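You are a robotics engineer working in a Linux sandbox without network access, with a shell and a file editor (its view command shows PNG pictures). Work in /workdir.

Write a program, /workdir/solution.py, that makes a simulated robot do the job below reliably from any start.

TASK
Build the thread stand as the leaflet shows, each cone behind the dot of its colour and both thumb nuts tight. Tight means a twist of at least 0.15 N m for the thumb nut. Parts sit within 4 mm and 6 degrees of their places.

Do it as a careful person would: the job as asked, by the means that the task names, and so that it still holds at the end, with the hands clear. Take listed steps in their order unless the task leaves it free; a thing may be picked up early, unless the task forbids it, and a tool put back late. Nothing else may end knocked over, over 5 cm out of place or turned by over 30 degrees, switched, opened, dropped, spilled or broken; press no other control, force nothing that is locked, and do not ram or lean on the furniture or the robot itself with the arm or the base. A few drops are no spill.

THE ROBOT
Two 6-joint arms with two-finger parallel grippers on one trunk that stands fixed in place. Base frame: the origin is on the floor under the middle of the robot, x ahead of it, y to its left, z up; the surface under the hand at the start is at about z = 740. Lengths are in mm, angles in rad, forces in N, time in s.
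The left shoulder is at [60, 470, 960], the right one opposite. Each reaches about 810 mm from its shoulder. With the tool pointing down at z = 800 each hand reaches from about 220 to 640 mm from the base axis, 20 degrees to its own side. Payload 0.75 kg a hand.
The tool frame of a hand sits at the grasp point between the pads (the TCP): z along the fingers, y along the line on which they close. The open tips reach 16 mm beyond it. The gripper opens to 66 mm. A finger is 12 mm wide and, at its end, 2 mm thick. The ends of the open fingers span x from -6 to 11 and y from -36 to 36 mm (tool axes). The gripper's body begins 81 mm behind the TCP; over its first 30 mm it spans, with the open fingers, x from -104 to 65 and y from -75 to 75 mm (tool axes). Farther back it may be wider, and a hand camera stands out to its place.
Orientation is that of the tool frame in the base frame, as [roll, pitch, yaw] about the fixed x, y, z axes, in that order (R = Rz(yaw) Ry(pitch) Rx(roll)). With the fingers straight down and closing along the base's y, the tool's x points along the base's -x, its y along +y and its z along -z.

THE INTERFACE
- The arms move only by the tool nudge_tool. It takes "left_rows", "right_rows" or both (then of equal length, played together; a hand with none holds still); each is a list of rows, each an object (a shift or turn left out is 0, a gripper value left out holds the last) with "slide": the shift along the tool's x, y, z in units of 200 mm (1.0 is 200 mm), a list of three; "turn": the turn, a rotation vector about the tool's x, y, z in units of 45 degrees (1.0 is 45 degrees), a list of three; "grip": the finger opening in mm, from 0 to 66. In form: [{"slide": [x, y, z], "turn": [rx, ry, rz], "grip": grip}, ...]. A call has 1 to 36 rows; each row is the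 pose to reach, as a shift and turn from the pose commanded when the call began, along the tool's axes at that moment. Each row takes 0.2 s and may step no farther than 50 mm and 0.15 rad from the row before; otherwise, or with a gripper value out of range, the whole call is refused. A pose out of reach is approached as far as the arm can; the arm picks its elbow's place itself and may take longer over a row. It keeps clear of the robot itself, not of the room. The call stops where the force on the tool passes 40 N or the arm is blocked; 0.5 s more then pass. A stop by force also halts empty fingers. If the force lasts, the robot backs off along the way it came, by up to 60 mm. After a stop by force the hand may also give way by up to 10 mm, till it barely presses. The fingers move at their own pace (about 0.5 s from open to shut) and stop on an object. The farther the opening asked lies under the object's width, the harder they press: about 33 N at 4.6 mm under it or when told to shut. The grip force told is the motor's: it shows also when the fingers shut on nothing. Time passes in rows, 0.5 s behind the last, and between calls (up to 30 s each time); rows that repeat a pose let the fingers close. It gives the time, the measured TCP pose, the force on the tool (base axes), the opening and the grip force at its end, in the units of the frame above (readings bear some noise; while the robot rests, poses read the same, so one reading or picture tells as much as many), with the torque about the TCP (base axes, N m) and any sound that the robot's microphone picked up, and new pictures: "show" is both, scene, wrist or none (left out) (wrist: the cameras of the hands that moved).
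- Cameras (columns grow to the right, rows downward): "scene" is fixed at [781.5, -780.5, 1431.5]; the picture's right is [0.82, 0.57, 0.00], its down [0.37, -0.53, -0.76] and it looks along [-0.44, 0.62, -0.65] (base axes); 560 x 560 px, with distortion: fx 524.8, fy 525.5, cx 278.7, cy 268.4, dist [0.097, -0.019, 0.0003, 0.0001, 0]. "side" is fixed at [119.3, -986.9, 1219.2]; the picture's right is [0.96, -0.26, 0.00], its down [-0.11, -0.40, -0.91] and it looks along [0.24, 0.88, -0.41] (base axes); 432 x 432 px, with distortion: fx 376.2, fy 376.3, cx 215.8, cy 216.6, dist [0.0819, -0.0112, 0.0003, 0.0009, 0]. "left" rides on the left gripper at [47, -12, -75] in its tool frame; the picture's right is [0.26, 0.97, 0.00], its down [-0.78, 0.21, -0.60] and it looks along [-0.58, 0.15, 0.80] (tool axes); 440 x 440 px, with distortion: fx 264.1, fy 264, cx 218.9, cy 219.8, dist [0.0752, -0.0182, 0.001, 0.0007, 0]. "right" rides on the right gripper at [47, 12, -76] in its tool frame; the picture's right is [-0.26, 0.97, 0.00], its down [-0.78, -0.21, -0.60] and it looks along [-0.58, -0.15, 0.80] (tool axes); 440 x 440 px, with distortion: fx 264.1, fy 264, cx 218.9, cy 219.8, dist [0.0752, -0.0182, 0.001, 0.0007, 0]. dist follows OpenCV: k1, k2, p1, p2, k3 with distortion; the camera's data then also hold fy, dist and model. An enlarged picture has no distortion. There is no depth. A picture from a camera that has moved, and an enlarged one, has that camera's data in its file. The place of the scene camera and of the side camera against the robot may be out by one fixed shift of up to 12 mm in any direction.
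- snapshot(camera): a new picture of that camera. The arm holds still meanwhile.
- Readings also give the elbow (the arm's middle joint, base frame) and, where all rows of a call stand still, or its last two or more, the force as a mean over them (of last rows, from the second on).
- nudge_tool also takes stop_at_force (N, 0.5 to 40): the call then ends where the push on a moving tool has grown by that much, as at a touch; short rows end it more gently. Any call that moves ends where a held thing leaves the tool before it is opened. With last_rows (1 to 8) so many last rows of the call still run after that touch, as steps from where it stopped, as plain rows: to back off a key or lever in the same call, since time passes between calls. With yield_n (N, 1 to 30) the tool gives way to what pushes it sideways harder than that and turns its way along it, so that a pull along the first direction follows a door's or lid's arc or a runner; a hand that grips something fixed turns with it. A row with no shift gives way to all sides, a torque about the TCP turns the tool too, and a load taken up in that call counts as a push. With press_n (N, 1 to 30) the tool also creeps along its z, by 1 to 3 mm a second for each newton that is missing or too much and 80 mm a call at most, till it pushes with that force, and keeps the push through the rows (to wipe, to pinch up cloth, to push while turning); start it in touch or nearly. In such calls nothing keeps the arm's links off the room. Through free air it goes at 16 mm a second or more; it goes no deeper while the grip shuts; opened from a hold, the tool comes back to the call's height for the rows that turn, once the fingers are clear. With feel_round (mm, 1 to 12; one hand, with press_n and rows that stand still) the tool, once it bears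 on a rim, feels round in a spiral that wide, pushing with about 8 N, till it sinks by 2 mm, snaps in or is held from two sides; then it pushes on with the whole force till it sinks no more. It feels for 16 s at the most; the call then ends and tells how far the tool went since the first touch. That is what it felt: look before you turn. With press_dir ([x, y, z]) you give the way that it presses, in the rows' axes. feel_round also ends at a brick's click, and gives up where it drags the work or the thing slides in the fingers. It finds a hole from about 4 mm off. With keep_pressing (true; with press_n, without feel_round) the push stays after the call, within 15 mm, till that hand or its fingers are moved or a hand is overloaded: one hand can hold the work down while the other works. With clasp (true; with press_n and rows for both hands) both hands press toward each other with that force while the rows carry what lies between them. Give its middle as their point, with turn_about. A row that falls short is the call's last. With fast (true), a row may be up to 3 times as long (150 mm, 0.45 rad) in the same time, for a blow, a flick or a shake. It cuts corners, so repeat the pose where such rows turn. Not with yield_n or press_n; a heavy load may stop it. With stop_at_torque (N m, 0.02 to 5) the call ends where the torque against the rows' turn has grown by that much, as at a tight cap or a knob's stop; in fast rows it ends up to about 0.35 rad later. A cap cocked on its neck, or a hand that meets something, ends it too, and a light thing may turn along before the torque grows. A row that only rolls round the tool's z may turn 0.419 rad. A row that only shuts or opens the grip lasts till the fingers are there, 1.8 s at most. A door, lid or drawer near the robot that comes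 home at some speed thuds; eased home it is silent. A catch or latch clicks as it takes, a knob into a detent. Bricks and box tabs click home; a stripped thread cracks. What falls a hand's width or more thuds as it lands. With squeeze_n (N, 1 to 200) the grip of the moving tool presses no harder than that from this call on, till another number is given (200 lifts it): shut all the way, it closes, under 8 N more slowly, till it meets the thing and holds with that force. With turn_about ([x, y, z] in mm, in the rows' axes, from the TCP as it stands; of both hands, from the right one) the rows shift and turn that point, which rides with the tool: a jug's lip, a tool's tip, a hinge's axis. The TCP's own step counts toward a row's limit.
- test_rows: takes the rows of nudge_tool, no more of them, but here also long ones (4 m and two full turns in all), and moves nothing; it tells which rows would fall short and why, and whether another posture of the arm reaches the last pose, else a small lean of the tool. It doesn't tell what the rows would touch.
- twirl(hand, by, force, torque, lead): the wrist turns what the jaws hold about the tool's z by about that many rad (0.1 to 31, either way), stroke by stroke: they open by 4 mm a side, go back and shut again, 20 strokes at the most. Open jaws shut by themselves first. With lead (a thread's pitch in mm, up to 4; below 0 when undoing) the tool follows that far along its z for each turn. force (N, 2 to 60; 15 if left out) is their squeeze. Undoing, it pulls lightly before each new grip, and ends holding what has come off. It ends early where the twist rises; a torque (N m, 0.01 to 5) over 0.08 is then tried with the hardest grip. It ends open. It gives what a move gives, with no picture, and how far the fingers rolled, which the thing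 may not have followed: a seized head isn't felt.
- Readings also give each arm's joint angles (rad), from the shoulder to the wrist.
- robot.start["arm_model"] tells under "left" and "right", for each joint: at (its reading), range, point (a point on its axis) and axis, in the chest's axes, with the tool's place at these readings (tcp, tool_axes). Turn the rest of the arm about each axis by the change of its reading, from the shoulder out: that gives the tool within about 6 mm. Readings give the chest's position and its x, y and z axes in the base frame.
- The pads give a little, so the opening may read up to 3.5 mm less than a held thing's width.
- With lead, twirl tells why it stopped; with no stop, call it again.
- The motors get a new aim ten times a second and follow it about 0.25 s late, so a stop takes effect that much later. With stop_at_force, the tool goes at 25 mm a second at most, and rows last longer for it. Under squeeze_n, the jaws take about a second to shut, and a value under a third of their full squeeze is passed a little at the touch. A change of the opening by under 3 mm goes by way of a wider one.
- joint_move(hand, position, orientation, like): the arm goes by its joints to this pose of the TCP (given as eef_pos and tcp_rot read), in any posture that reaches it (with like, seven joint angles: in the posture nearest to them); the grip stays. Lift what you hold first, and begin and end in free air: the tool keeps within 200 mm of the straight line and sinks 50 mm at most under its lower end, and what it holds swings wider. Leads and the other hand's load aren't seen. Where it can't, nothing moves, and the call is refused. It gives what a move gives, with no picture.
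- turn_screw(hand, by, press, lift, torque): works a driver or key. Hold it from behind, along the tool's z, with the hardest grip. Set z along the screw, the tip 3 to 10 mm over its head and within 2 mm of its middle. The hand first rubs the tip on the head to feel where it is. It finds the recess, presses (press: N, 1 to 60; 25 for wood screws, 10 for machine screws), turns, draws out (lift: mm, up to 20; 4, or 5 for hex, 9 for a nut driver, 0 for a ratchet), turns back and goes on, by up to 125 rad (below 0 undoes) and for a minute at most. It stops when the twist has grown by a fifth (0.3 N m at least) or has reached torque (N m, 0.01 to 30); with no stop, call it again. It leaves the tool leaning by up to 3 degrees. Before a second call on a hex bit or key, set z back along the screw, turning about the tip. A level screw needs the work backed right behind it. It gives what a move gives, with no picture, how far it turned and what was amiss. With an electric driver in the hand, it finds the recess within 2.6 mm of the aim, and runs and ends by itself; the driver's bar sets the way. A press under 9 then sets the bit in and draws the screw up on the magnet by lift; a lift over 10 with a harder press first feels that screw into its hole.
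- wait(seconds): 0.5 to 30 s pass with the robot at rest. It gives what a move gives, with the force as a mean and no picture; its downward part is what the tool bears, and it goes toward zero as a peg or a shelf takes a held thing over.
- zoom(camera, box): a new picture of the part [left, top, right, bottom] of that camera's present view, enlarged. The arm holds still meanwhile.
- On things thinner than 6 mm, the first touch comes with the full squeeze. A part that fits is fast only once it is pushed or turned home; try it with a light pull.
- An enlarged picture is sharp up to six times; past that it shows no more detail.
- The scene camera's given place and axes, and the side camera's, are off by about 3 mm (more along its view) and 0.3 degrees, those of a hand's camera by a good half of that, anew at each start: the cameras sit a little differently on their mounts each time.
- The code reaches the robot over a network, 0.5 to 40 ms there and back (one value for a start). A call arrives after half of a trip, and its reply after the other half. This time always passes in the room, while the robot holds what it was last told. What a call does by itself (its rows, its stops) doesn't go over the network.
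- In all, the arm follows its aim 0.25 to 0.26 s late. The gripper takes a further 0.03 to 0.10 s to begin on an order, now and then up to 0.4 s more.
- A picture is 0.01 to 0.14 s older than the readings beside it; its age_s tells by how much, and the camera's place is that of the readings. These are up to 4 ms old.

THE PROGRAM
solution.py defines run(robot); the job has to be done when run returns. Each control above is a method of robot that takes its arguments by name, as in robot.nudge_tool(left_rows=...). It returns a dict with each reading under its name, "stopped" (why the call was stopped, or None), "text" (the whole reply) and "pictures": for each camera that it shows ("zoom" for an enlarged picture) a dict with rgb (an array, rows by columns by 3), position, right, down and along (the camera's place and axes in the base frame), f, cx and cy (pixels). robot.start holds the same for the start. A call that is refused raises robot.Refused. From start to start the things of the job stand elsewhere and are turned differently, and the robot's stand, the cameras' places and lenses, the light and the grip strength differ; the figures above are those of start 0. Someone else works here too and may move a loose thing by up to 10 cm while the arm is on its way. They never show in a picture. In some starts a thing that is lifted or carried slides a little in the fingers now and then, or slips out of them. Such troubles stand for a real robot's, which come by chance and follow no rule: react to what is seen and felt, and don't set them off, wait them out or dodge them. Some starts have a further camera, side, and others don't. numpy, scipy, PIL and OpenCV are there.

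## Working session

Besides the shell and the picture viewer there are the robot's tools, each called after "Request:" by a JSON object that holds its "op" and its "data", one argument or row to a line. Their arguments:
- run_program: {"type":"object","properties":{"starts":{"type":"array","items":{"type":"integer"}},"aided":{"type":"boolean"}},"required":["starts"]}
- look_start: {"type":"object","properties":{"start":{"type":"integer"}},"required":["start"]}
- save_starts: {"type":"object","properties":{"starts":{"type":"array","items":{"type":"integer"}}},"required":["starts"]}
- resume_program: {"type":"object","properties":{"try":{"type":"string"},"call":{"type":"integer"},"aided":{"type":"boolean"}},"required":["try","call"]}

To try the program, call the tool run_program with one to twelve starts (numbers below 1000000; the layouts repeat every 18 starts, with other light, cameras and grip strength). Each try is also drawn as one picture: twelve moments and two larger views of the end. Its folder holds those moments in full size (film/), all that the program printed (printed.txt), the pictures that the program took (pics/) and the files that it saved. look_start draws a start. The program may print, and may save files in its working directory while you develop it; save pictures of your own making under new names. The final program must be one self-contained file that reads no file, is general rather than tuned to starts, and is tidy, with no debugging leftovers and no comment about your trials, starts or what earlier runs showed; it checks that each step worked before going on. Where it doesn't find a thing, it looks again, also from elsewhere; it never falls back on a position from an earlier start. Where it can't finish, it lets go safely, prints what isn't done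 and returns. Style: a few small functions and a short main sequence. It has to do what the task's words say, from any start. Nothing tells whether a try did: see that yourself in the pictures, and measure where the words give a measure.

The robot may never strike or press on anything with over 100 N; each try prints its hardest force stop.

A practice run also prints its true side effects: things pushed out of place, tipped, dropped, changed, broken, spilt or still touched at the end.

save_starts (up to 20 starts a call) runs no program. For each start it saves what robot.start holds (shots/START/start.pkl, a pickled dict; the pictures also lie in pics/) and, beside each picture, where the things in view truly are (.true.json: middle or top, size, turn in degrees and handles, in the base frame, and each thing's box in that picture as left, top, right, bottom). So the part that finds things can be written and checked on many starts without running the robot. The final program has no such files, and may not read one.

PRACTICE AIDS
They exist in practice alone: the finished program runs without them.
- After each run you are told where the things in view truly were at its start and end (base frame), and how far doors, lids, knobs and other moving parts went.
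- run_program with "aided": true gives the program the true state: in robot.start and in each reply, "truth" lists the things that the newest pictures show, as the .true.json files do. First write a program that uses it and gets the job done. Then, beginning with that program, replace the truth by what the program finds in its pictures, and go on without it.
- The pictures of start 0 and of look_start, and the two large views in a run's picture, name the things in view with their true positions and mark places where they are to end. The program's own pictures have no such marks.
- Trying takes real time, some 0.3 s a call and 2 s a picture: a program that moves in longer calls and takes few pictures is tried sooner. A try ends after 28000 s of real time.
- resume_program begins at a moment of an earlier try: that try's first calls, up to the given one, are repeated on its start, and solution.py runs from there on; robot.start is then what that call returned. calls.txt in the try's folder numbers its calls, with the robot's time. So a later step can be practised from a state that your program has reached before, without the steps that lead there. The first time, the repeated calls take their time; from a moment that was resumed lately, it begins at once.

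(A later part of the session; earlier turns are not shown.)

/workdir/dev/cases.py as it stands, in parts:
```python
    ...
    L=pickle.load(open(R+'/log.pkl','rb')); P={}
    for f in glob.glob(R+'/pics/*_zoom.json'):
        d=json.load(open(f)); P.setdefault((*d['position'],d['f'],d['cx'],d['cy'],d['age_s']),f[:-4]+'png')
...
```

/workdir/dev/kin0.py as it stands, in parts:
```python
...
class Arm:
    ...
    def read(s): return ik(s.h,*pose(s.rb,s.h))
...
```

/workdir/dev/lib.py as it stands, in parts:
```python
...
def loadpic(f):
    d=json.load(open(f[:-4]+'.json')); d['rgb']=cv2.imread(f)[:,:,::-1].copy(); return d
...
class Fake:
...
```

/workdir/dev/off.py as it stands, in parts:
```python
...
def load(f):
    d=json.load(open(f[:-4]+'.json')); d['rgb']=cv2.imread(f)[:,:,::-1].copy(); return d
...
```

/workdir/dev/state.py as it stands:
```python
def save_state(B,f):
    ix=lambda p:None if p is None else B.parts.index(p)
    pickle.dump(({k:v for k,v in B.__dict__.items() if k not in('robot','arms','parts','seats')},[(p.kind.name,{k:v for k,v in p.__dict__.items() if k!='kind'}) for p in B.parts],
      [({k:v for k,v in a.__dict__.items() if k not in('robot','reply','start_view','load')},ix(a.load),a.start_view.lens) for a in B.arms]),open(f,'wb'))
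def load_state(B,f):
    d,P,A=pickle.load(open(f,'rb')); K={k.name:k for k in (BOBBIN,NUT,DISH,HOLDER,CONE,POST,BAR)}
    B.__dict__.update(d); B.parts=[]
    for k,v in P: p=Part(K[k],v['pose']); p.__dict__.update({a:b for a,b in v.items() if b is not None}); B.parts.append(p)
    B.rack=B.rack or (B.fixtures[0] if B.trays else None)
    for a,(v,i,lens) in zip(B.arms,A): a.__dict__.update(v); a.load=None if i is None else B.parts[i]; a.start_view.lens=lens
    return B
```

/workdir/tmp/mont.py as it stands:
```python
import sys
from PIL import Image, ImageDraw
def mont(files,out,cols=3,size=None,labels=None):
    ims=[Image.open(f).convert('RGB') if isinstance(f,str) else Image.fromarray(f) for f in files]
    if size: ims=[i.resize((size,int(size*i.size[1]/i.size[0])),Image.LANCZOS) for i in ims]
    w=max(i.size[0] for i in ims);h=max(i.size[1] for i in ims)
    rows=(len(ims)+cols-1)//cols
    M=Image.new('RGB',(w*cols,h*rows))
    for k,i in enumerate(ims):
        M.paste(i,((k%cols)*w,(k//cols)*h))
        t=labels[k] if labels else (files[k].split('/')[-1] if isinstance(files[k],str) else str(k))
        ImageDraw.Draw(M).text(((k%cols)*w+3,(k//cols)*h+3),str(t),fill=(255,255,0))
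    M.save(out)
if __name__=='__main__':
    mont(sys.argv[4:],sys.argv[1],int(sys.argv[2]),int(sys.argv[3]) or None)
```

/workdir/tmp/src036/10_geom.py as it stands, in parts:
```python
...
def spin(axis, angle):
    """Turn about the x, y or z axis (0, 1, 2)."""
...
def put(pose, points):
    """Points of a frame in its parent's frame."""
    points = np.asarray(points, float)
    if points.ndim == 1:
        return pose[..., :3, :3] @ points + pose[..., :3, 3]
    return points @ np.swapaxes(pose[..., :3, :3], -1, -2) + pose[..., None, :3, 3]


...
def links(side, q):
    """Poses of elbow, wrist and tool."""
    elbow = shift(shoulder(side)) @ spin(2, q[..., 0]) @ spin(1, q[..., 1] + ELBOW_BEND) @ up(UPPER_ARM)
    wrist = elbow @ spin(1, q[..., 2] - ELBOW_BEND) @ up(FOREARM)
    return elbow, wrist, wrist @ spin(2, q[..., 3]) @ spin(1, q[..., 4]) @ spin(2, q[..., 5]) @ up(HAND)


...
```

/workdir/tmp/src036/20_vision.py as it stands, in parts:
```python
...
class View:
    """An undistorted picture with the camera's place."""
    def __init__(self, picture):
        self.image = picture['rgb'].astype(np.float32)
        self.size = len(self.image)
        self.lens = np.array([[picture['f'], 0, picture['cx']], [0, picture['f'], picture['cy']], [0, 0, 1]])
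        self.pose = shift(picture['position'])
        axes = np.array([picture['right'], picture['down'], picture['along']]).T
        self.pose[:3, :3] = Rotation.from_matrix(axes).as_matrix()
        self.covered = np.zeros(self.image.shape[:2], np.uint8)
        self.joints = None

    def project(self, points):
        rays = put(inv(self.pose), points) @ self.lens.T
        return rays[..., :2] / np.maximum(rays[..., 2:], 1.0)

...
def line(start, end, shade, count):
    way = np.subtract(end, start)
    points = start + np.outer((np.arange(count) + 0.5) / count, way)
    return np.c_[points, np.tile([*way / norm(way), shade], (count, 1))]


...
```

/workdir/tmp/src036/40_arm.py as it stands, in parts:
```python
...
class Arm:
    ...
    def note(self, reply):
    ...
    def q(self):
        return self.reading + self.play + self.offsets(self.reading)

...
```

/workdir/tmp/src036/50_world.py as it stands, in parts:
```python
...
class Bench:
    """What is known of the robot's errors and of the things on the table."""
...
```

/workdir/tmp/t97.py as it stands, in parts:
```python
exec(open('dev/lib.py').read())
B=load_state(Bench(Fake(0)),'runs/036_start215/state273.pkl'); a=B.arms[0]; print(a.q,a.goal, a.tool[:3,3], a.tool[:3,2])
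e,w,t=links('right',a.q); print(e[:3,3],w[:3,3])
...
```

View /workdir/tmp/a.png

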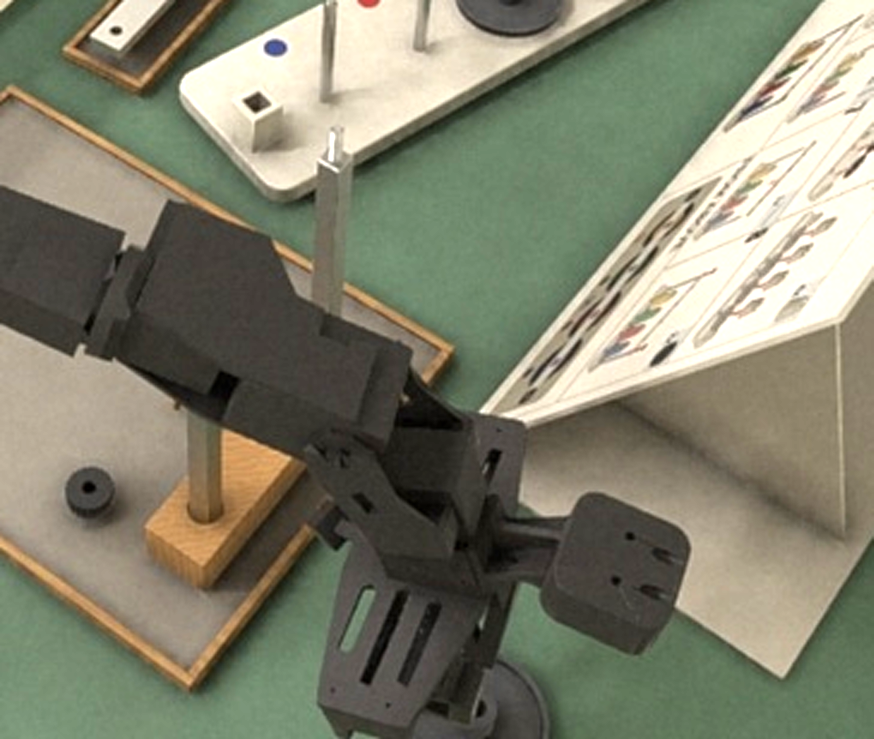

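```bash
cd /workdir && cat > tmp/t98.py <<'EOF'
exec(open('dev/lib.py').read())
R='runs/036_start215/'
B=load_state(Bench(Fake(0)),R+'state273.pkl'); a=B.arms[0]; a.note(pickle.load(open(R+'log.pkl','rb'))[274][2])
f=[f for f in sorted(glob.glob(R+'pics/*_zoom.json'),key=lambda f:int(os.path.basename(f).split('_')[0])) if json.load(open(f))['position'][1]<-700][0]
v=View(loadpic(f[:-4]+'png')); e,w,t=links('right',a.q); F=w@spin(2,a.q[3]); k=4
im=cv2.resize((v.image*1.8).clip(0,255).astype(np.uint8),None,fx=k,fy=k,interpolation=cv2.INTER_CUBIC)
def L(p,q,c): P=((v.project(put(F,[p,q]))+.5)*k).astype(int); cv2.line(im,tuple(P[0]),tuple(P[1]),c,1,cv2.LINE_AA)
for y in (-25,0,25,50): L((-20,y,-200),(-20,y,0),(255,0,255) if y else (0,255,255))
for z in range(-200,1,50): L((-20,-25,z),(-20,50,z),(255,255,0))
c=((v.project(put(F,[0,0,-70])))*k).astype(int); cv2.imwrite('tmp/a.png',im[c[1]-300:c[1]+300,max(c[0]-450,0):c[0]+450,::-1])
EOF
python3 tmp/t98.py
```

```text
Traceback (most recent call last):
  File "/workdir/tmp/t98.py", line 4, in <module>
    f=[f for f in sorted(glob.glob(R+'pics/*_zoom.json'),key=lambda f:int(os.path.basename(f).split('_')[0])) if json.load(open(f))['position'][1]<-700][0]
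      ~~~~~~~~~~~~~~~~~~~~~~~~~~~~~~~~~~~~~~~~~~~~~~~~~~~~~~~~~~~~~~~~~~~~~~~~~~~~~~~~~~~~~~~~~~~~~~~~~~~~~~~~~~~~~~~~~~~~~~~~~~~~~~~~~~~~~~~~~~~~~~~~~~^^^
IndexError: list index out of range
```

View /workdir/tmp/a.png

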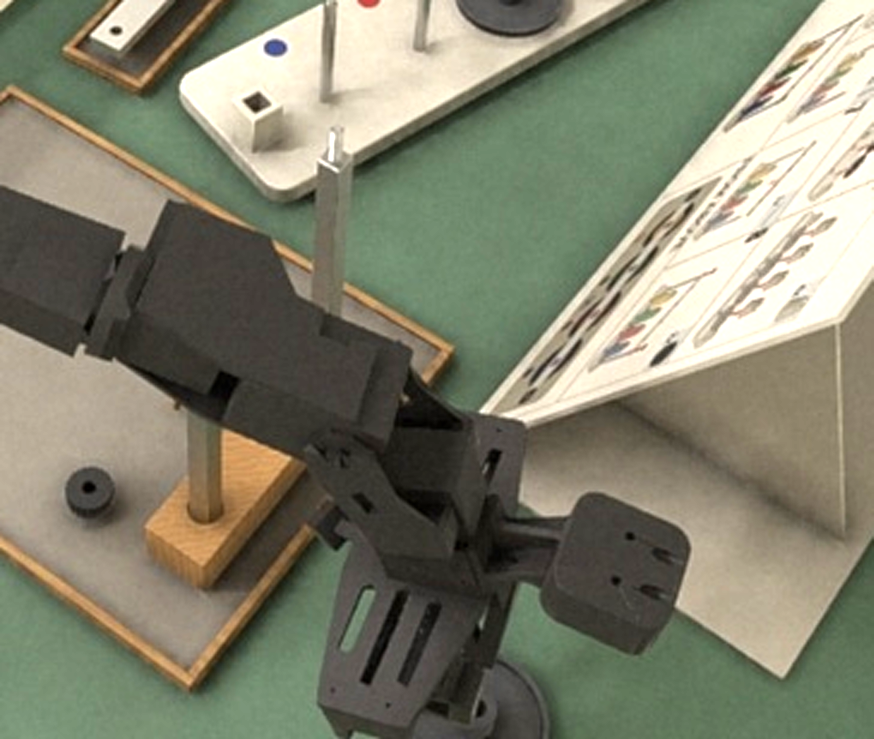

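```bash
cd /workdir && ls && cat dev/build.sh && grep -n "def pick" -A75 src/70_skills.py
```

```text
dev
pics
runs
shots
solution.py
src
start0
sv
tmp
#!/bin/bash
cd /workdir
if [ -n "$1" ]; then cat src/*.py dev/devhead.py dev/tail_$1.py > solution.py
else cat src/*.py | grep -vE '^\s*log\(' > solution.py; fi
python3 -c "import ast;ast.parse(open('solution.py').read())"
130:def pick(bench, part, grips):
131-    """Grasps and lifts a part; one that lies goes higher, as it may swing down."""
132-    arm = next(iter(grips))
133-    if len(grips) == 1:
134-        call_up(bench, arm)
135-    part.home, racked = part.pose, bench.in_rack(part)
136-    grasp(bench, part, grips)
137-    part.home = part.pose
138-    glide({arm: up(45 + 40 * slant(part.home)) @ arm.tool for arm in grips})
139-    if racked:
140-        stayed, rose = (measure(bench, arm, Part(RACK, pose), 4, askew=3) for pose in (part.home, part.pose))
141-        if rose.share > max(stayed.share, 0.7) and rose.pose[2, 3] > part.home[2, 3] + 22:
142-            lower([arm], part.home)
143-            raise Trouble('the post sticks in its rack')
144-    check_hold(bench, grips)
145-
146-
147-def find_swung(arm):
148-    """The best match for a held part that has swung far round between the fingertips."""
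149-    view, kind, pivot = arm.picture(), arm.load.kind, arm.tool @ up(10)
150-    poses = pivot @ spin(1, radians(np.arange(-90, 91, 5))) @ inv(pivot) @ arm.load.pose
151-    matches = (fit([view], kind.outline, pose, [3, 1, 3, 2, 5, 2], [14, 9, 5, 3], inv(pose) @ pivot) for pose in poses)
152-    return max(matches, key=lambda match: match.share * min(match.count, 80))
153-
154-
155-def check_hold(bench, arms):
156-    """Measures how the part lies in the fingers."""
157-    if any(arm.has_lost_load() for arm in arms):
158-        raise Trouble('a part has slipped out of the fingers')
159-    for arm in arms:
160-        part, kind = arm.load, arm.load.kind
161-        part.pose = arm.tool @ arm.hold
162-        match = measure(bench, arm, part, 3, 3)
163-        if match.share < 0.6 and len(arms) == 1 and kind is not POST:
164-            swung = find_swung(arm)
165-            log('swung', swung.share, swung.count, np.degrees(slant(swung.pose)))
166-            match = swung if swung.share > max(0.6, match.share + 0.2) else match
167-        if match.share < 0.4:
168-            raise Trouble('the %s is not in the fingers as it should be' % kind.name)
169-        if not sideways(kind, arm.hold):
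170-            part.pose, arm.hold = match.pose, inv(arm.tool) @ match.pose
171-        log('hold', arm.hold[:3, 3], np.degrees(arm.hold[:2, 2]), arm.gap)
172-
173-
174-def holding(arms, pose):
175-    """The tool poses that bring the held part to a pose."""
176-    return {arm: pose @ inv(arm.hold) for arm in arms}
177-
178-
179-def carry(bench, arm, pose, depth):
180-    """Takes the held part over a pose, and gives that pose turned as it suits the arm."""
181-    cost, turn = best_turn(bench, arm, pose, depth)
182-    if np.isinf(cost):
183-        raise Trouble('the %s cannot be put there as it is held' % arm.load.kind.name)
184-    travel(bench, arm, inverse(arm.side, up(depth + 30) @ pose @ turn @ inv(arm.hold)))
185-    check_hold(bench, [arm])
186-    return pose @ turn
187-
188-
189-def let_go(arms):
190-    """Opens the fingers, draws back and gives the part."""
191-    part = arms[0].load
192-    set_fingers(arms, opening(part.kind))
193-    for arm in arms:
194-        arm.load = None
195-    glide({arm: arm.tool @ up(-STANDOFF) for arm in arms})
196-    return part
197-
198-
199-def lower(arms, pose):
200-    """Stands the held part down at a pose from over it."""
201-    steer(holding(arms, up(36) @ pose), (2, 2, 5), point=arms[0].hold[:3, 3])
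202-    glide(holding(arms, up(-4) @ pose), pace=0.3)
203-    glide({arm: arm.tool for arm in arms})
204-    let_go(arms).pose = pose
205-
```

```bash
cd /workdir && grep -n "def spheres" -B2 -A40 src/40_arm.py; cat tmp/sub.py; wc -l src/*.py
```

```text
104-        return view.without([put(self.tool, finger * [1, side, 1]) for side in (1, -1)])
105-
106:    def spheres(self, q, gap, loaded):
107-        """Centres and radii of spheres that fill the hand, its load and the forearm."""
108-        hand = hand_spheres(gap)
109-        if self.load and loaded:
110-            hand += [(*put(self.hold, sphere[:3]), sphere[3]) for sphere in self.load.kind.spheres]
111-        hand = np.array(hand)
112-        _, wrist, tool = links(self.side, q)
113-        forearm = put(wrist, [(0, 0, -z) for z in range(0, 250, 50)])
114-        return np.concatenate([put(tool, hand[:, :3]), forearm], -2), np.r_[hand[:, 3], [38] * 5]
115-
116-    @property
117-    def bodies(self):
118-        return [box(shift(centre), r, r, -r, r, r) for centre, r in zip(*self.spheres(self.q, self.gap, False))]
119-
120-    def lengths(self, path):
121-        """How many plain rows each stretch of a joint path takes."""
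122-        steps = np.linspace([self.q, *path[:-1]], path, 9)
123-        poses = forward(self.side, steps)
124-        moves = untwist((inv(poses[:-1]) @ poses[1:]).reshape(-1, 4, 4)).reshape(8, -1, 2, 3)
125-        return np.maximum(8 * (norm(moves, axis=-1) / [45, 0.14]).max((0, 2)), abs(steps[-1] - steps[0]).max(1) / 0.2)
126-
127-    def aims(self, path, counts):
128-        """Poses to command so that the soft joints follow a path; the last comes twice."""
129-        steps = np.vstack([np.linspace(a, b, count + 1)[1:] for a, b, count in zip([self.q, *path], path, counts)])
130-        steps, ways = np.vstack([steps, steps[-1]]), [np.zeros(6)]
131-        for change in np.diff([self.q, *steps], axis=0):
132-            ways.append(np.clip(ways[-1] + change / radians(0.08), -1, 1))
133-        ways, torque = np.array(ways[1:]), weight_torque(steps)
134-        self.goal, self.way = steps[-1], ways[-1]
135-        lead = ways * (FRICTION + LOAD_FRICTION * abs(torque) + self.trim[1]).clip(0) - SAG * torque + self.trim[0]
136-        return forward(self.side, steps - self.offsets(steps) + ways * BACKLASH + lead)
137-
138-    def learn(self):
139-        """Trims the allowance for sag and friction by where the joints came to rest."""
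140-        miss = np.clip(self.goal - self.q, -0.015, 0.015) * (abs(self.way) > 0.9)
141-        self.trim = np.clip(self.trim + [0.4 * miss, 0.2 * miss * self.way], [[-0.03], [-0.004]], [[0.03], [0.008]])
142-
143-    def rows(self, aims, grip=None):
144-        """Rows for nudge_tool that lead through these poses."""
145-        steps = untwist(inv(self.aim) @ aims)
146-        self.aim = aims[-1]
def sub(f,a,b):
    f='/workdir/'+f; s=open(f).read(); assert s.count(a)==1,(f,a[:60],s.count(a)); open(f,'w').write(s.replace(a,b))
def cut(f,a,b,new):
    f='/workdir/'+f; s=open(f).read(); i=s.index(a); j=s.index(b,i+1) if b else len(s); open(f,'w').write(s[:i]+new+s[j:])
G,M,A,W,P,S,N=['src/%s.py'%n for n in('10_geom','30_models','40_arm','50_world','60_plan','70_skills','80_main')]; V='src/20_vision.py'
  132 src/10_geom.py
  243 src/20_vision.py
  408 src/30_models.py
  218 src/40_arm.py
  194 src/50_world.py
  201 src/60_plan.py
  520 src/70_skills.py
  127 src/80_main.py
 2043 total
```

```bash
cd /workdir && cat src/70_skills.py
```

```text
# ----------------------------------------------------------------- looking

FIRST_LOOKS = [(350, 130, 1050, 70, -5), (380, 160, 1050, 35, 0), (300, 120, 1060, 45, 0), (420, 200, 1050, 90, 5)]
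SURVEY = [(300, 120, 1060, 20, -10), (340, 110, 1060, 0, -20), (290, 320, 1070, 10, -10), (290, 510, 1070, 10, -10),
          (440, 410, 1060, 0, -20), (490, 480, 1040, 5, -3), (480, 260, 1040, 10, -3), (490, 260, 1060, 90, -20),
          (350, 130, 1050, 70, -5)]
TILES = [(0, 0, 0.56, 0.56), (0.44, 0, 1, 0.56), (0.22, 0.3, 0.78, 0.86)]
CALIBRATION = [(60, 260, -100, 0), (0, 260, -40, 5), (60, 260, 30, 0), (40, 260, 100, 0), (0, 190, 150, -20),
               (70, 180, 80, -5), (0, 180, 0, 10), (70, 180, -70, -10), (20, 190, -150, -20)]


def locate_base(bench, arm, moved=0):
    """Finds the base anew; while it is bare, reads its dots and balances the camera's colours on it."""
    call_up(bench, arm)
    cargo = [put(inv(bench.base), corners(body, 2)) for part in bench.parts if part.seated for body in part.bodies]
    for place in FIRST_LOOKS:
        travel(bench, arm, posture(arm, *place), OPEN)
        view = arm.picture()
        match = find_base(view, cargo, bench.base)
        log('locate', arm.side, match.share, match.count, view=view, shape=base_outline, pose=match.pose)
        colours, white = dot_colours(view, match.pose), plate_colour(view, match.pose)
        if match.share > 0.6 and match.count > 90 and (bench.colours or set(colours) == set(HUES)):
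            if not bench.colours:
                bench.place, bench.colours = np.r_[match.pose[:2, 3], heading(match.pose)], colours
            if not bench.parts and white is not None:
                arm.gains *= CREAM * white.mean() / white
            return bench.calibrate(arm, view, match, moved)
    raise Trouble('the base was not found')


def calibrate(bench, arm):
    """Looks at the base from all round."""
    locate_base(bench, arm)
    side = SIDES[arm.side]
    for along, height, yaw, lean in CALIBRATION:
        point = bench.base[:3, 3] + [0, side * along, PLATE]
        bearing = np.arctan2(*(point - shoulder(arm.side))[1::-1])
        tool = shift(point) @ pointing(bearing - side * radians(yaw), radians(lean)) @ shift([20, 0, -height])
        travel(bench, arm, arm.nearest(tool))
        if not bench.sight_base(arm, moved=0):
            locate_base(bench, arm, 100)


def survey(bench, arm):
    """Wide and enlarged views of this arm's half of the table, from other places each time."""
    call_up(bench, arm)
    wide, close = [], []
    for place in SURVEY:
        aside = bench.random.uniform([-30, -50, 0, -25, -5], [20, 0, 0, 25, 5]) * bool(bench.trays)
        travel(bench, arm, posture(arm, *(place + aside)), OPEN)
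        wide.append(arm.picture())
        close += [arm.picture(tile) for tile in TILES]
    return wide, close


def sideways(kind, grip):
    """Whether a post is gripped across, so that the hand's camera sees neither of its ends well."""
    return kind is POST and grip[2, 2] > -0.6


def measure(bench, arm, part, spread, rise=4.0, askew=0.3):
    """Fits a part in a close picture. It may lie so many mm aside and higher, and a held one may have swivelled."""
    kind, size, other = part.kind, part.kind.height + part.kind.radius, bench.other(arm)
    tilt, swivel = askew + size / 130, 200 / (size + 30) * (arm.load is part)
    hidden = arm.load.bodies if arm.load not in (None, part) and kind is not FOOT else []
    if kind is POST and other.load is part:
        tilt, hidden = 2.5 * tilt, other.bodies
    if kind is POST and part.pose[2, 3] < TABLE + SOCKET_TOP - 10:
        hidden.append(box(part.pose, 6, 6, 0, 30))
    view = bench.masked(arm.look(part, spread + 8), part).without([corners(body, 2) for body in hidden])
    slack = [spread, spread, rise, tilt, tilt + swivel, 5]
    if not arm.load and sideways(kind, inv(part.pose) @ arm.tool):
        slack = [0.1, spread, 0.1, tilt, 0.1, 1]
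    match = seek_part(view, kind, part.pose, slack, heading(inv(part.pose) @ arm.tool))
    log('measure', kind.name.replace('post foot', 'foot'), arm.side, match.share, match.count, match.pose[:3, 3] - part.pose[:3, 3], np.degrees(slant(match.pose)), view=view, shape=kind.outline, pose=match.pose, extra=(part.pose, arm.tool, bench.base, arm.load is part, spread, rise))
    return match


# ---------------------------------------------------------------- handling

def sight_grip(bench, arm, part, grip, spread):
    """Measures a part that is to be taken, and gives how far the grip is from where it was expected."""
    by_rack = sideways(part.kind, grip) and bench.in_rack(part)
    match = measure(bench, arm, Part(RACK, part.pose) if by_rack else part, spread)
    if match.share < 0.62 and not by_rack:
        wider = measure(bench, arm, part, spread, **({'rise': 15} if part.kind is POST else {'askew': 6}))
        match = wider if wider.share > 0.62 else match
    if match.share < 0.45:
        raise Trouble('the %s is not where it was' % part.kind.name)
    moved, part.pose = apart(*[match.pose, part.pose] @ grip @ up(-25)), match.pose
    return moved


def reach_for(bench, arm, part, grip):
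    """Brings the open fingers around a part from over it, looking on the way, and gives its pose."""
    gap, moved = opening(part.kind), sight_grip(bench, arm, part, grip, 12)
    for _ in range(3):
        if moved > 14 and np.isinf(cost_of(arm, part.pose @ grip @ up([0, -30]), gap, bench.bodies(part))).any():
            raise Trouble('the %s has been moved' % part.kind.name)
        steer({arm: part.pose @ grip @ up(-30)}, (2.5, 2.5, 5), max(gap, 50))
        moved = sight_grip(bench, arm, part, grip, 5)
        if moved < 8:
            break
    else:
        raise Trouble('the %s does not keep still' % part.kind.name)
    if gap < 50:
        set_fingers([arm], gap)
    if steer({arm: part.pose @ grip}, 1.5) > 7:
        raise Trouble('the fingers do not get round the %s' % part.kind.name)
    return part.pose


def hover(bench, arm, part, grip):
    travel(bench, arm, inverse(arm.side, part.pose @ grip @ up(-STANDOFF)), OPEN)


def grasp(bench, part, grips):
    for arm, grip in grips.items():
        hover(bench, arm, part, grip)
    seen = {arm: reach_for(bench, arm, part, grip) for arm, grip in grips.items()}
    set_fingers(grips, 0)
    log('gap', [arm.gap for arm in grips])
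    if any(abs(arm.gap - part.kind.width + 1) > 5 for arm in grips):
        raise Trouble('the fingers missed the %s' % part.kind.name)
    for arm in grips:
        arm.load, arm.hold = part, inv(arm.tool) @ seen[arm]
    check_hold(bench, grips)


def pick(bench, part, grips):
    """Grasps and lifts a part; one that lies goes higher, as it may swing down."""
    arm = next(iter(grips))
    if len(grips) == 1:
        call_up(bench, arm)
    part.home, racked = part.pose, bench.in_rack(part)
    grasp(bench, part, grips)
    part.home = part.pose
    glide({arm: up(45 + 40 * slant(part.home)) @ arm.tool for arm in grips})
    if racked:
        stayed, rose = (measure(bench, arm, Part(RACK, pose), 4, askew=3) for pose in (part.home, part.pose))
        if rose.share > max(stayed.share, 0.7) and rose.pose[2, 3] > part.home[2, 3] + 22:
            lower([arm], part.home)
            raise Trouble('the post sticks in its rack')
    check_hold(bench, grips)


def find_swung(arm):
    """The best match for a held part that has swung far round between the fingertips."""
    view, kind, pivot = arm.picture(), arm.load.kind, arm.tool @ up(10)
    poses = pivot @ spin(1, radians(np.arange(-90, 91, 5))) @ inv(pivot) @ arm.load.pose
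    matches = (fit([view], kind.outline, pose, [3, 1, 3, 2, 5, 2], [14, 9, 5, 3], inv(pose) @ pivot) for pose in poses)
    return max(matches, key=lambda match: match.share * min(match.count, 80))


def check_hold(bench, arms):
    """Measures how the part lies in the fingers."""
    if any(arm.has_lost_load() for arm in arms):
        raise Trouble('a part has slipped out of the fingers')
    for arm in arms:
        part, kind = arm.load, arm.load.kind
        part.pose = arm.tool @ arm.hold
        match = measure(bench, arm, part, 3, 3)
        if match.share < 0.6 and len(arms) == 1 and kind is not POST:
            swung = find_swung(arm)
            log('swung', swung.share, swung.count, np.degrees(slant(swung.pose)))
            match = swung if swung.share > max(0.6, match.share + 0.2) else match
        if match.share < 0.4:
            raise Trouble('the %s is not in the fingers as it should be' % kind.name)
        if not sideways(kind, arm.hold):
            part.pose, arm.hold = match.pose, inv(arm.tool) @ match.pose
        log('hold', arm.hold[:3, 3], np.degrees(arm.hold[:2, 2]), arm.gap)


def holding(arms, pose):
    """The tool poses that bring the held part to a pose."""
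    return {arm: pose @ inv(arm.hold) for arm in arms}


def carry(bench, arm, pose, depth):
    """Takes the held part over a pose, and gives that pose turned as it suits the arm."""
    cost, turn = best_turn(bench, arm, pose, depth)
    if np.isinf(cost):
        raise Trouble('the %s cannot be put there as it is held' % arm.load.kind.name)
    travel(bench, arm, inverse(arm.side, up(depth + 30) @ pose @ turn @ inv(arm.hold)))
    check_hold(bench, [arm])
    return pose @ turn


def let_go(arms):
    """Opens the fingers, draws back and gives the part."""
    part = arms[0].load
    set_fingers(arms, opening(part.kind))
    for arm in arms:
        arm.load = None
    glide({arm: arm.tool @ up(-STANDOFF) for arm in arms})
    return part


def lower(arms, pose):
    """Stands the held part down at a pose from over it."""
    steer(holding(arms, up(36) @ pose), (2, 2, 5), point=arms[0].hold[:3, 3])
    glide(holding(arms, up(-4) @ pose), pace=0.3)
    glide({arm: arm.tool for arm in arms})
    let_go(arms).pose = pose


def set_down(bench, arm, seat=None):
    """Stands the held part on a free spot, if possible on one from where it can go on to a seat."""
    spots = free_spots(bench, arm.load) + [arm.load.home]
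    costs = [best_turn(bench, arm, spot, 10)[0] + min(onward_cost(bench, arm.load, spot, seat), 500) for spot in spots]
    costs[-1] += 1000
    log('relay', spots[np.argmin(costs)][:3, 3], min(costs))
    lower([arm], carry(bench, arm, spots[np.argmin(costs)], 10))


def hand_over(bench, part, seat):
    """Passes a part from one hand to the other, which it gives."""
    giver, give, take, meeting = best_handover(bench, part, seat)
    log('plan', giver.side, give[2, 3], np.degrees(np.arcsin(-give[2, 0])), take[2, 3], np.degrees(np.arcsin(-take[2, 0])), meeting[:3, 3])
    if not giver.load:
        pick(bench, part, {giver: give})
    travel(bench, giver, inverse(giver.side, meeting @ inv(giver.hold)))
    check_hold(bench, [giver])
    grasp(bench, part, {bench.other(giver): take})
    let_go([giver])
    park(bench, giver)
    return bench.other(giver)


def move_aside(bench, parts, room):
    """Moves the first of these parts that a hand can take out of a room."""
    bench.reserved = [room]
    for part in parts:
        cost, arm, grip = best_relay(bench, part, None)
        if cost < np.inf:
            log('plan', 'room', part.kind.name, part.pose[:3, 3])
            pick(bench, part, {arm: grip})
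            set_down(bench, arm)
            break
    bench.reserved = []


def make_room(bench, part):
    """Moves the loose part that is most in the way to another one."""
    near = min(map(shoulder, SIDES), key=lambda point: norm(point - part.top))
    front = part.top + 90 * (near - part.top) / norm(near - part.top)
    others = [other for other in bench.loose if other is not part and apart(other.pose, shift(front)) < 120]
    others.sort(key=lambda other: distances(front[None], other.bodies).min())
    move_aside(bench, others, box(shift(front), 120, 120, 0, 1, 120))


def choose(bench, seat):
    """The nearest part that suits a seat."""
    suited = [part for part in alike(bench.parts, seat) if not part.seated]
    if not suited:
        raise Trouble('no %s was found' % seat.kind.name)
    return min(suited, key=lambda part: apart(part.pose, bench.base @ seat.place))


def fetch(bench, seat):
    """Gets a part for a seat into a hand that can fit it, and gives that arm."""
    goal = bench.base @ seat.place
    for arm in bench.arms:
        if arm.load:
            fits = best_turn(bench, arm, goal, seat.depth)[0] < np.inf and not sideways(seat.kind, arm.hold)
            return arm if fits or seat.kind is not POST else hand_over(bench, arm.load, seat)
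    part = choose(bench, seat)
    for detour in (4, 12, 24, 48):
        cost, arm, grip = best_carry(bench, part, part.pose, goal, seat.depth, seat.grips)
        relay = best_relay(bench, part, seat) if cost > detour and part.kind is not POST else (np.inf,)
        if cost < relay[0] / 3 + detour:
            log('direct', cost, arm.side, np.degrees(np.arcsin(-grip[2, 0])))
            pick(bench, part, {arm: grip})
            return arm
        if part.kind is POST:
            return hand_over(bench, part, seat)
        if np.isinf(relay[0]):
            make_room(bench, part)
        else:
            pick(bench, part, {relay[1]: relay[2]})
            set_down(bench, relay[1], seat)
    raise Trouble('the %s is out of reach' % part.kind.name)


# -------------------------------------------------------------- assembling

STROKE, TIGHT = 5.6, 0.15
TRIES = shift([(0, 0, 0)] * 3 + [*arc((0, 0, 0), 1, 0, 4)[:, :3], *arc((0, 0, 0), 2, 0, 5)[:, :3]])


def draw_base_closer(bench):
    """Slides the base by its far socket if an upright hand could not reach a nut."""
    slide = shift(best_slide(bench))
    if not slide[:3, 3].any():
        return
    lane = box(shift(slide[:3, 3] / 2) @ bench.base, *(abs(slide[:3, 3] @ bench.base[:3, :2]) / 2 + [187, 65]), 0, 50)
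    for part in bench.loose:
        if distances(part.pose[None, :3, 3], [lane]).min() < part.kind.radius:
            move_aside(bench, [part], lane)
    sockets = sorted(bench.base @ shift([(*at, 0) for at in SOCKETS]), key=lambda socket: socket[1, 3])
    arm, socket = max(zip(bench.arms, sockets), key=lambda pair: apart(shift(shoulder(pair[0].side)), pair[1]))
    tools = (socket @ SOCKET.turns[:, None] @ SOCKET.grips).reshape(-1, 4, 4)
    cost = visit_cost(arm, tools, SOCKET, 30, bench.bodies())
    if np.isinf(cost.min()):
        raise Trouble('the base is out of reach')
    tool = tools[cost.argmin()]
    call_up(bench, arm)
    travel(bench, arm, inverse(arm.side, tool @ up(-STANDOFF)), opening(SOCKET))
    steer({arm: tool @ up(-25)}, 3)
    steer({arm: tool}, 2)
    set_fingers([arm], 0)
    glide({arm: slide @ tool}, pace=0.1)
    log('drawn', slide[:3, 3], arm.tool[:3, 3] - (slide @ tool)[:3, 3], arm.reply[arm.side + '_wrist_force'])
    glide({arm: arm.tool})
    set_fingers([arm], opening(SOCKET))
    glide({arm: arm.tool @ up(-STANDOFF)})
    locate_base(bench, arm, 50)


def engage(arms, mouth, point=(0, 0, 0), sink=4.0):
    """Lowers a point of the held part onto its pin or into its socket; false if it rests on the edge."""
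    arm, foot = arms[0], put(arms[0].hold, point)
    steer(holding(arms, up(10) @ mouth), (2, 2, 4), point=foot)
    steer(holding(arms, up(4) @ mouth), (0.8, 0.8, 4), point=foot)
    glide(holding(arms, up(-10) @ mouth), pace=0.1)
    log('engage', put(arm.tool, foot) - put(mouth, point), arm.reply[arm.side + '_wrist_force'])
    return put(arm.tool, foot)[2] < put(mouth, point)[2] - sink


def push_home(bench, arms, pose, depth):
    """Lowers the engaged part to a pose in stages, and gives how far above it that ends."""
    def short(height):
        return max(arm.tool[2, 3] - tool[2, 3] for arm, tool in holding(arms, up(height) @ pose).items())

    for height in [*np.arange(depth - 22, 10, -30), -6]:
        glide(holding(arms, up(height) @ pose), pace=0.3)
        log('down', short(height), arms[0].reply[arms[0].side + '_wrist_force'])
        if height > 0 and short(height) > 10:
            return short(0)
    check_hold(bench, arms)
    log('home', short(0), apart(arms[0].load.pose, pose))
    return short(0)


def sight_seat(bench, arm, seat):
    """Takes the held part over its seat and gives that pose; a socket or a stud is measured by itself."""
    place = inv(bench.base) @ carry(bench, arm, bench.base @ seat.place, seat.depth)
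    if not bench.sight_base(arm):
        raise Trouble('the base is not where it was')
    pose, guide = bench.base @ place, {POST: SOCKET, NUT: STUD}.get(seat.kind)
    if guide:
        x, y = arm.tool[:3, :2].T * [1, 1, 0]
        aside = 25 * y * np.sign(y @ (pose - bench.base)[:3, 3]) if guide is SOCKET else -27 * x / (x @ x)
        glide({arm: shift(aside) @ arm.tool})
        match = measure(bench, arm, Part(guide, up(seat.depth - guide.height) @ pose), 4, 0.1)
        if match.share > 0.5 and apart(match.pose, pose) < 7:
            pose[:2, 3] = match.pose[:2, 3]
    if seat.kind is POST:
        sight_foot(bench, arm)
    return pose


def sight_foot(bench, arm):
    """Corrects the held post's lean by a close look at its foot."""
    match = measure(bench, arm, Part(FOOT, arm.load.pose), 4, 0.1)
    if match.share > 0.6:
        old, new = arm.hold[:3, 3], (inv(arm.tool) @ match.pose)[:3, 3]
        arm.hold = twist(np.r_[0, 0, 0, np.cross(old, new) / (old @ old)]) @ arm.hold


def fit_on(bench, seat):
    """Fetches a part and puts it onto its seat, trying all around while it rests on an edge."""
    arm = fetch(bench, seat)
    for offset in TRIES:
        pose = sight_seat(bench, arm, seat)
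        if engage([arm], offset @ up(seat.depth) @ pose) and push_home(bench, [arm], pose, seat.depth) < 4:
            glide(holding([arm], pose))
            return leave(bench, [arm], seat, pose)
        glide(holding([arm], up(seat.depth + 30) @ pose), pace=0.3)
        check_hold(bench, [arm])
    raise Trouble('the %s does not go on' % seat.kind.name)


def leave(bench, arms, seat, pose):
    """Lets go of a part on its seat and checks that it stays there."""
    part = let_go(arms)
    part.pose = pose
    for arm in arms:
        for _ in range(2):
            match = measure(bench, arm, part, 3)
            if match.share > 0.4 and norm(Part(part.kind, match.pose).top - part.top) < 7 + (part.top[2] - TABLE) / 50:
                break
            glide({arm: up(30) @ arm.tool})
        else:
            raise Trouble('the %s does not sit in its place' % part.kind.name)
    part.seated, seat.part = True, part


def spanning(bar, hole, towards):
    """A pose of the bar, the same way round as the given one, with one hole at a point; and that hole."""
    way = np.subtract(towards, hole) / norm(np.subtract(towards, hole))
    end = np.array([-160 * np.sign(way @ bar[:3, 0]), 0, 0])
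    x, y, z = way * np.sign(way @ bar[:3, 0])
    return shift(hole) @ spin(2, np.arctan2(y, x)) @ spin(1, -np.arcsin(z)) @ shift(-end), end


def lift_bar(bench, bar, goal, height):
    bodies, grips = bench.bodies(bar), {}
    for arm in bench.arms:
        choices = BAR.turns[int(bar.pose[1, 0] * SIDES[arm.side] > 0)] @ BAR.grips
        cost = (visit_cost(arm, bar.pose @ choices, BAR, 45, bodies) + BAR.demerits
                + visit_cost(arm, goal @ choices, BAR, height, bodies))
        if np.isinf(cost.min()):
            raise Trouble('the guide bar is out of reach')
        grips[arm] = choices[cost.argmin()]
        log('plan', arm.side, BAR.styles[cost.argmin()], cost.min())
        park(bench, arm)
    pick(bench, bar, grips)
    glide(holding(bench.arms, up(goal[2, 3] + height - bar.pose[2, 3]) @ bar.pose))


def fit_bar(bench, seat):
    """Lifts the bar with both hands and lowers it over one stud, then over the other."""
    arms, bar = bench.arms, choose(bench, seat)
    posts = sorted((part for part in bench.parts if part.kind is POST), key=lambda post: post.top[1])
    goal = up(-seat.depth) @ spanning(bar.pose, posts[0].top, posts[1].top)[0]
    if not arms[0].load:
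        lift_bar(bench, bar, goal, seat.depth + 35)
    for offset in TRIES:
        glide(holding(arms, up(seat.depth + 35) @ goal))
        check_hold(bench, arms)
        for arm, post in zip(arms, posts):
            match = measure(bench, arm, post, 4, 0.1)
            if match.share < 0.25:
                raise Trouble('a post is not in its socket')
            post.pose = match.pose if match.share > 0.5 else post.pose
        right, left = (put(offset, post.top) for post in posts)
        goal = inv(offset) @ up(-seat.depth) @ spanning(goal, right, left)[0]
        if (engage(arms, *spanning(goal, right, left + [0, 0, 20]))
                and engage(arms[::-1], *spanning(goal, left, right - [0, 0, 17]))
                and push_home(bench, arms, goal, seat.depth) < seat.depth - 5):
            leave(bench, arms, seat, goal)
            return bench.fixtures.append(box(goal, 172, 17, -200, 0))
    raise Trouble('the guide bar does not go on')


def start_nut(bench, seat):
    """Puts a nut onto its stud. One that has caught draws its post along, so it is never lifted far again."""
    arm = fetch(bench, seat)
    pose = sight_seat(bench, arm, seat)
    for offset in TRIES[[0, 7, 9, 11, 8, 10]]:
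        if engage([arm], offset @ up(seat.depth) @ pose, sink=0.4 * seat.depth):
            break
    glide(holding([arm], up(-8) @ pose), pace=0.3)
    glide(holding([arm], pose))
    leave(bench, [arm], seat, pose)


def wind_back(bench, arm, nut):
    """Turns the open hand back round a nut and centres it there."""
    set_fingers([arm], opening(NUT))
    steer({arm: up(4) @ nut.pose @ spin(2, heading(arm.tool)) @ NUT.grips[0]}, 3)
    roll(arm, -STROKE / 2 - arm.q[5])
    match = measure(bench, arm, nut, 3, 2)
    if match.share < 0.3:
        raise Trouble('the thumb nut is not on its stud')
    nut.pose = shift(match.pose[:3, 3])
    steer({arm: nut.pose @ spin(2, heading(arm.tool)) @ NUT.grips[0]}, (1.5, 1.5, 2.2))


def twist_borne(arm):
    """Grips a nut, turns on in small steps and gives the most twist felt beyond the wrist's own friction."""
    friction, felt = np.mean([roll(arm, 0.06) for _ in range(3)]), [0.0]
    set_fingers([arm], 0)
    while len(felt) < 30 and np.mean(felt[-2:]) < 1.5 * TIGHT:
        felt.append(roll(arm, 0.025) - friction)
        log('proof', friction, felt[-1] + friction, arm.reading[5], arm.gap)
    return np.convolve(felt, [0.5, 0.5]).max()


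def leave_nut(bench, arm, nut):
    """Lets go of a tight nut; if the twisting has drawn its post up, pushes that down again."""
    for _ in range(3):
        set_fingers([arm], opening(NUT))
        rise = measure(bench, arm, nut, 3, 2).pose[2, 3] - (TABLE + POST_FOOT + 200 + BAR.height)
        log('rise', rise)
        if rise < 1.8:
            break
        set_fingers([arm], 0)
        glide({arm: up(-rise - 8) @ arm.tool}, pace=0.1)
        glide({arm: arm.tool})
    set_fingers([arm], opening(NUT))
    glide({arm: arm.tool @ up(-STANDOFF)})
    if not -2.7 < rise < 3.5:
        raise Trouble('the thumb nut does not lie on the bar')


def tighten(bench, seat):
    """Runs a nut down its stud, stroke by stroke, until it lies on the bar and bears the twist."""
    nut = seat.part
    arm = min(bench.arms, key=lambda arm: norm(shoulder(arm.side) - nut.top))
    choices = NUT.turns @ NUT.grips[0]
    call_up(bench, arm)
    grip = choices[abs(inverse(arm.side, nut.pose @ choices)[:, 5]).argmin()]
    hover(bench, arm, nut, grip)
    nut.pose = shift(reach_for(bench, arm, nut, grip)[:3, 3])
    wind_back(bench, arm, nut)
    for _ in range(12):
        set_fingers([arm], 0)
        felt = roll(arm, STROKE / 2 - arm.q[5], stop_at_torque=TIGHT)
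        log('stroke', felt, arm.reading[5], arm.gap, arm.reply[arm.side + '_grip_force'], arm.reply['stopped'])
        wind_back(bench, arm, nut)
        log('nut z', nut.pose[2, 3] - TABLE - POST_FOOT - 208)
        borne = twist_borne(arm) if felt > TIGHT else 0
        if borne > 1.15 * TIGHT:
            print('A thumb nut bears a twist of %.2f N m.' % borne)
            return leave_nut(bench, arm, nut)
    raise Trouble('the thumb nut does not get tight')
```

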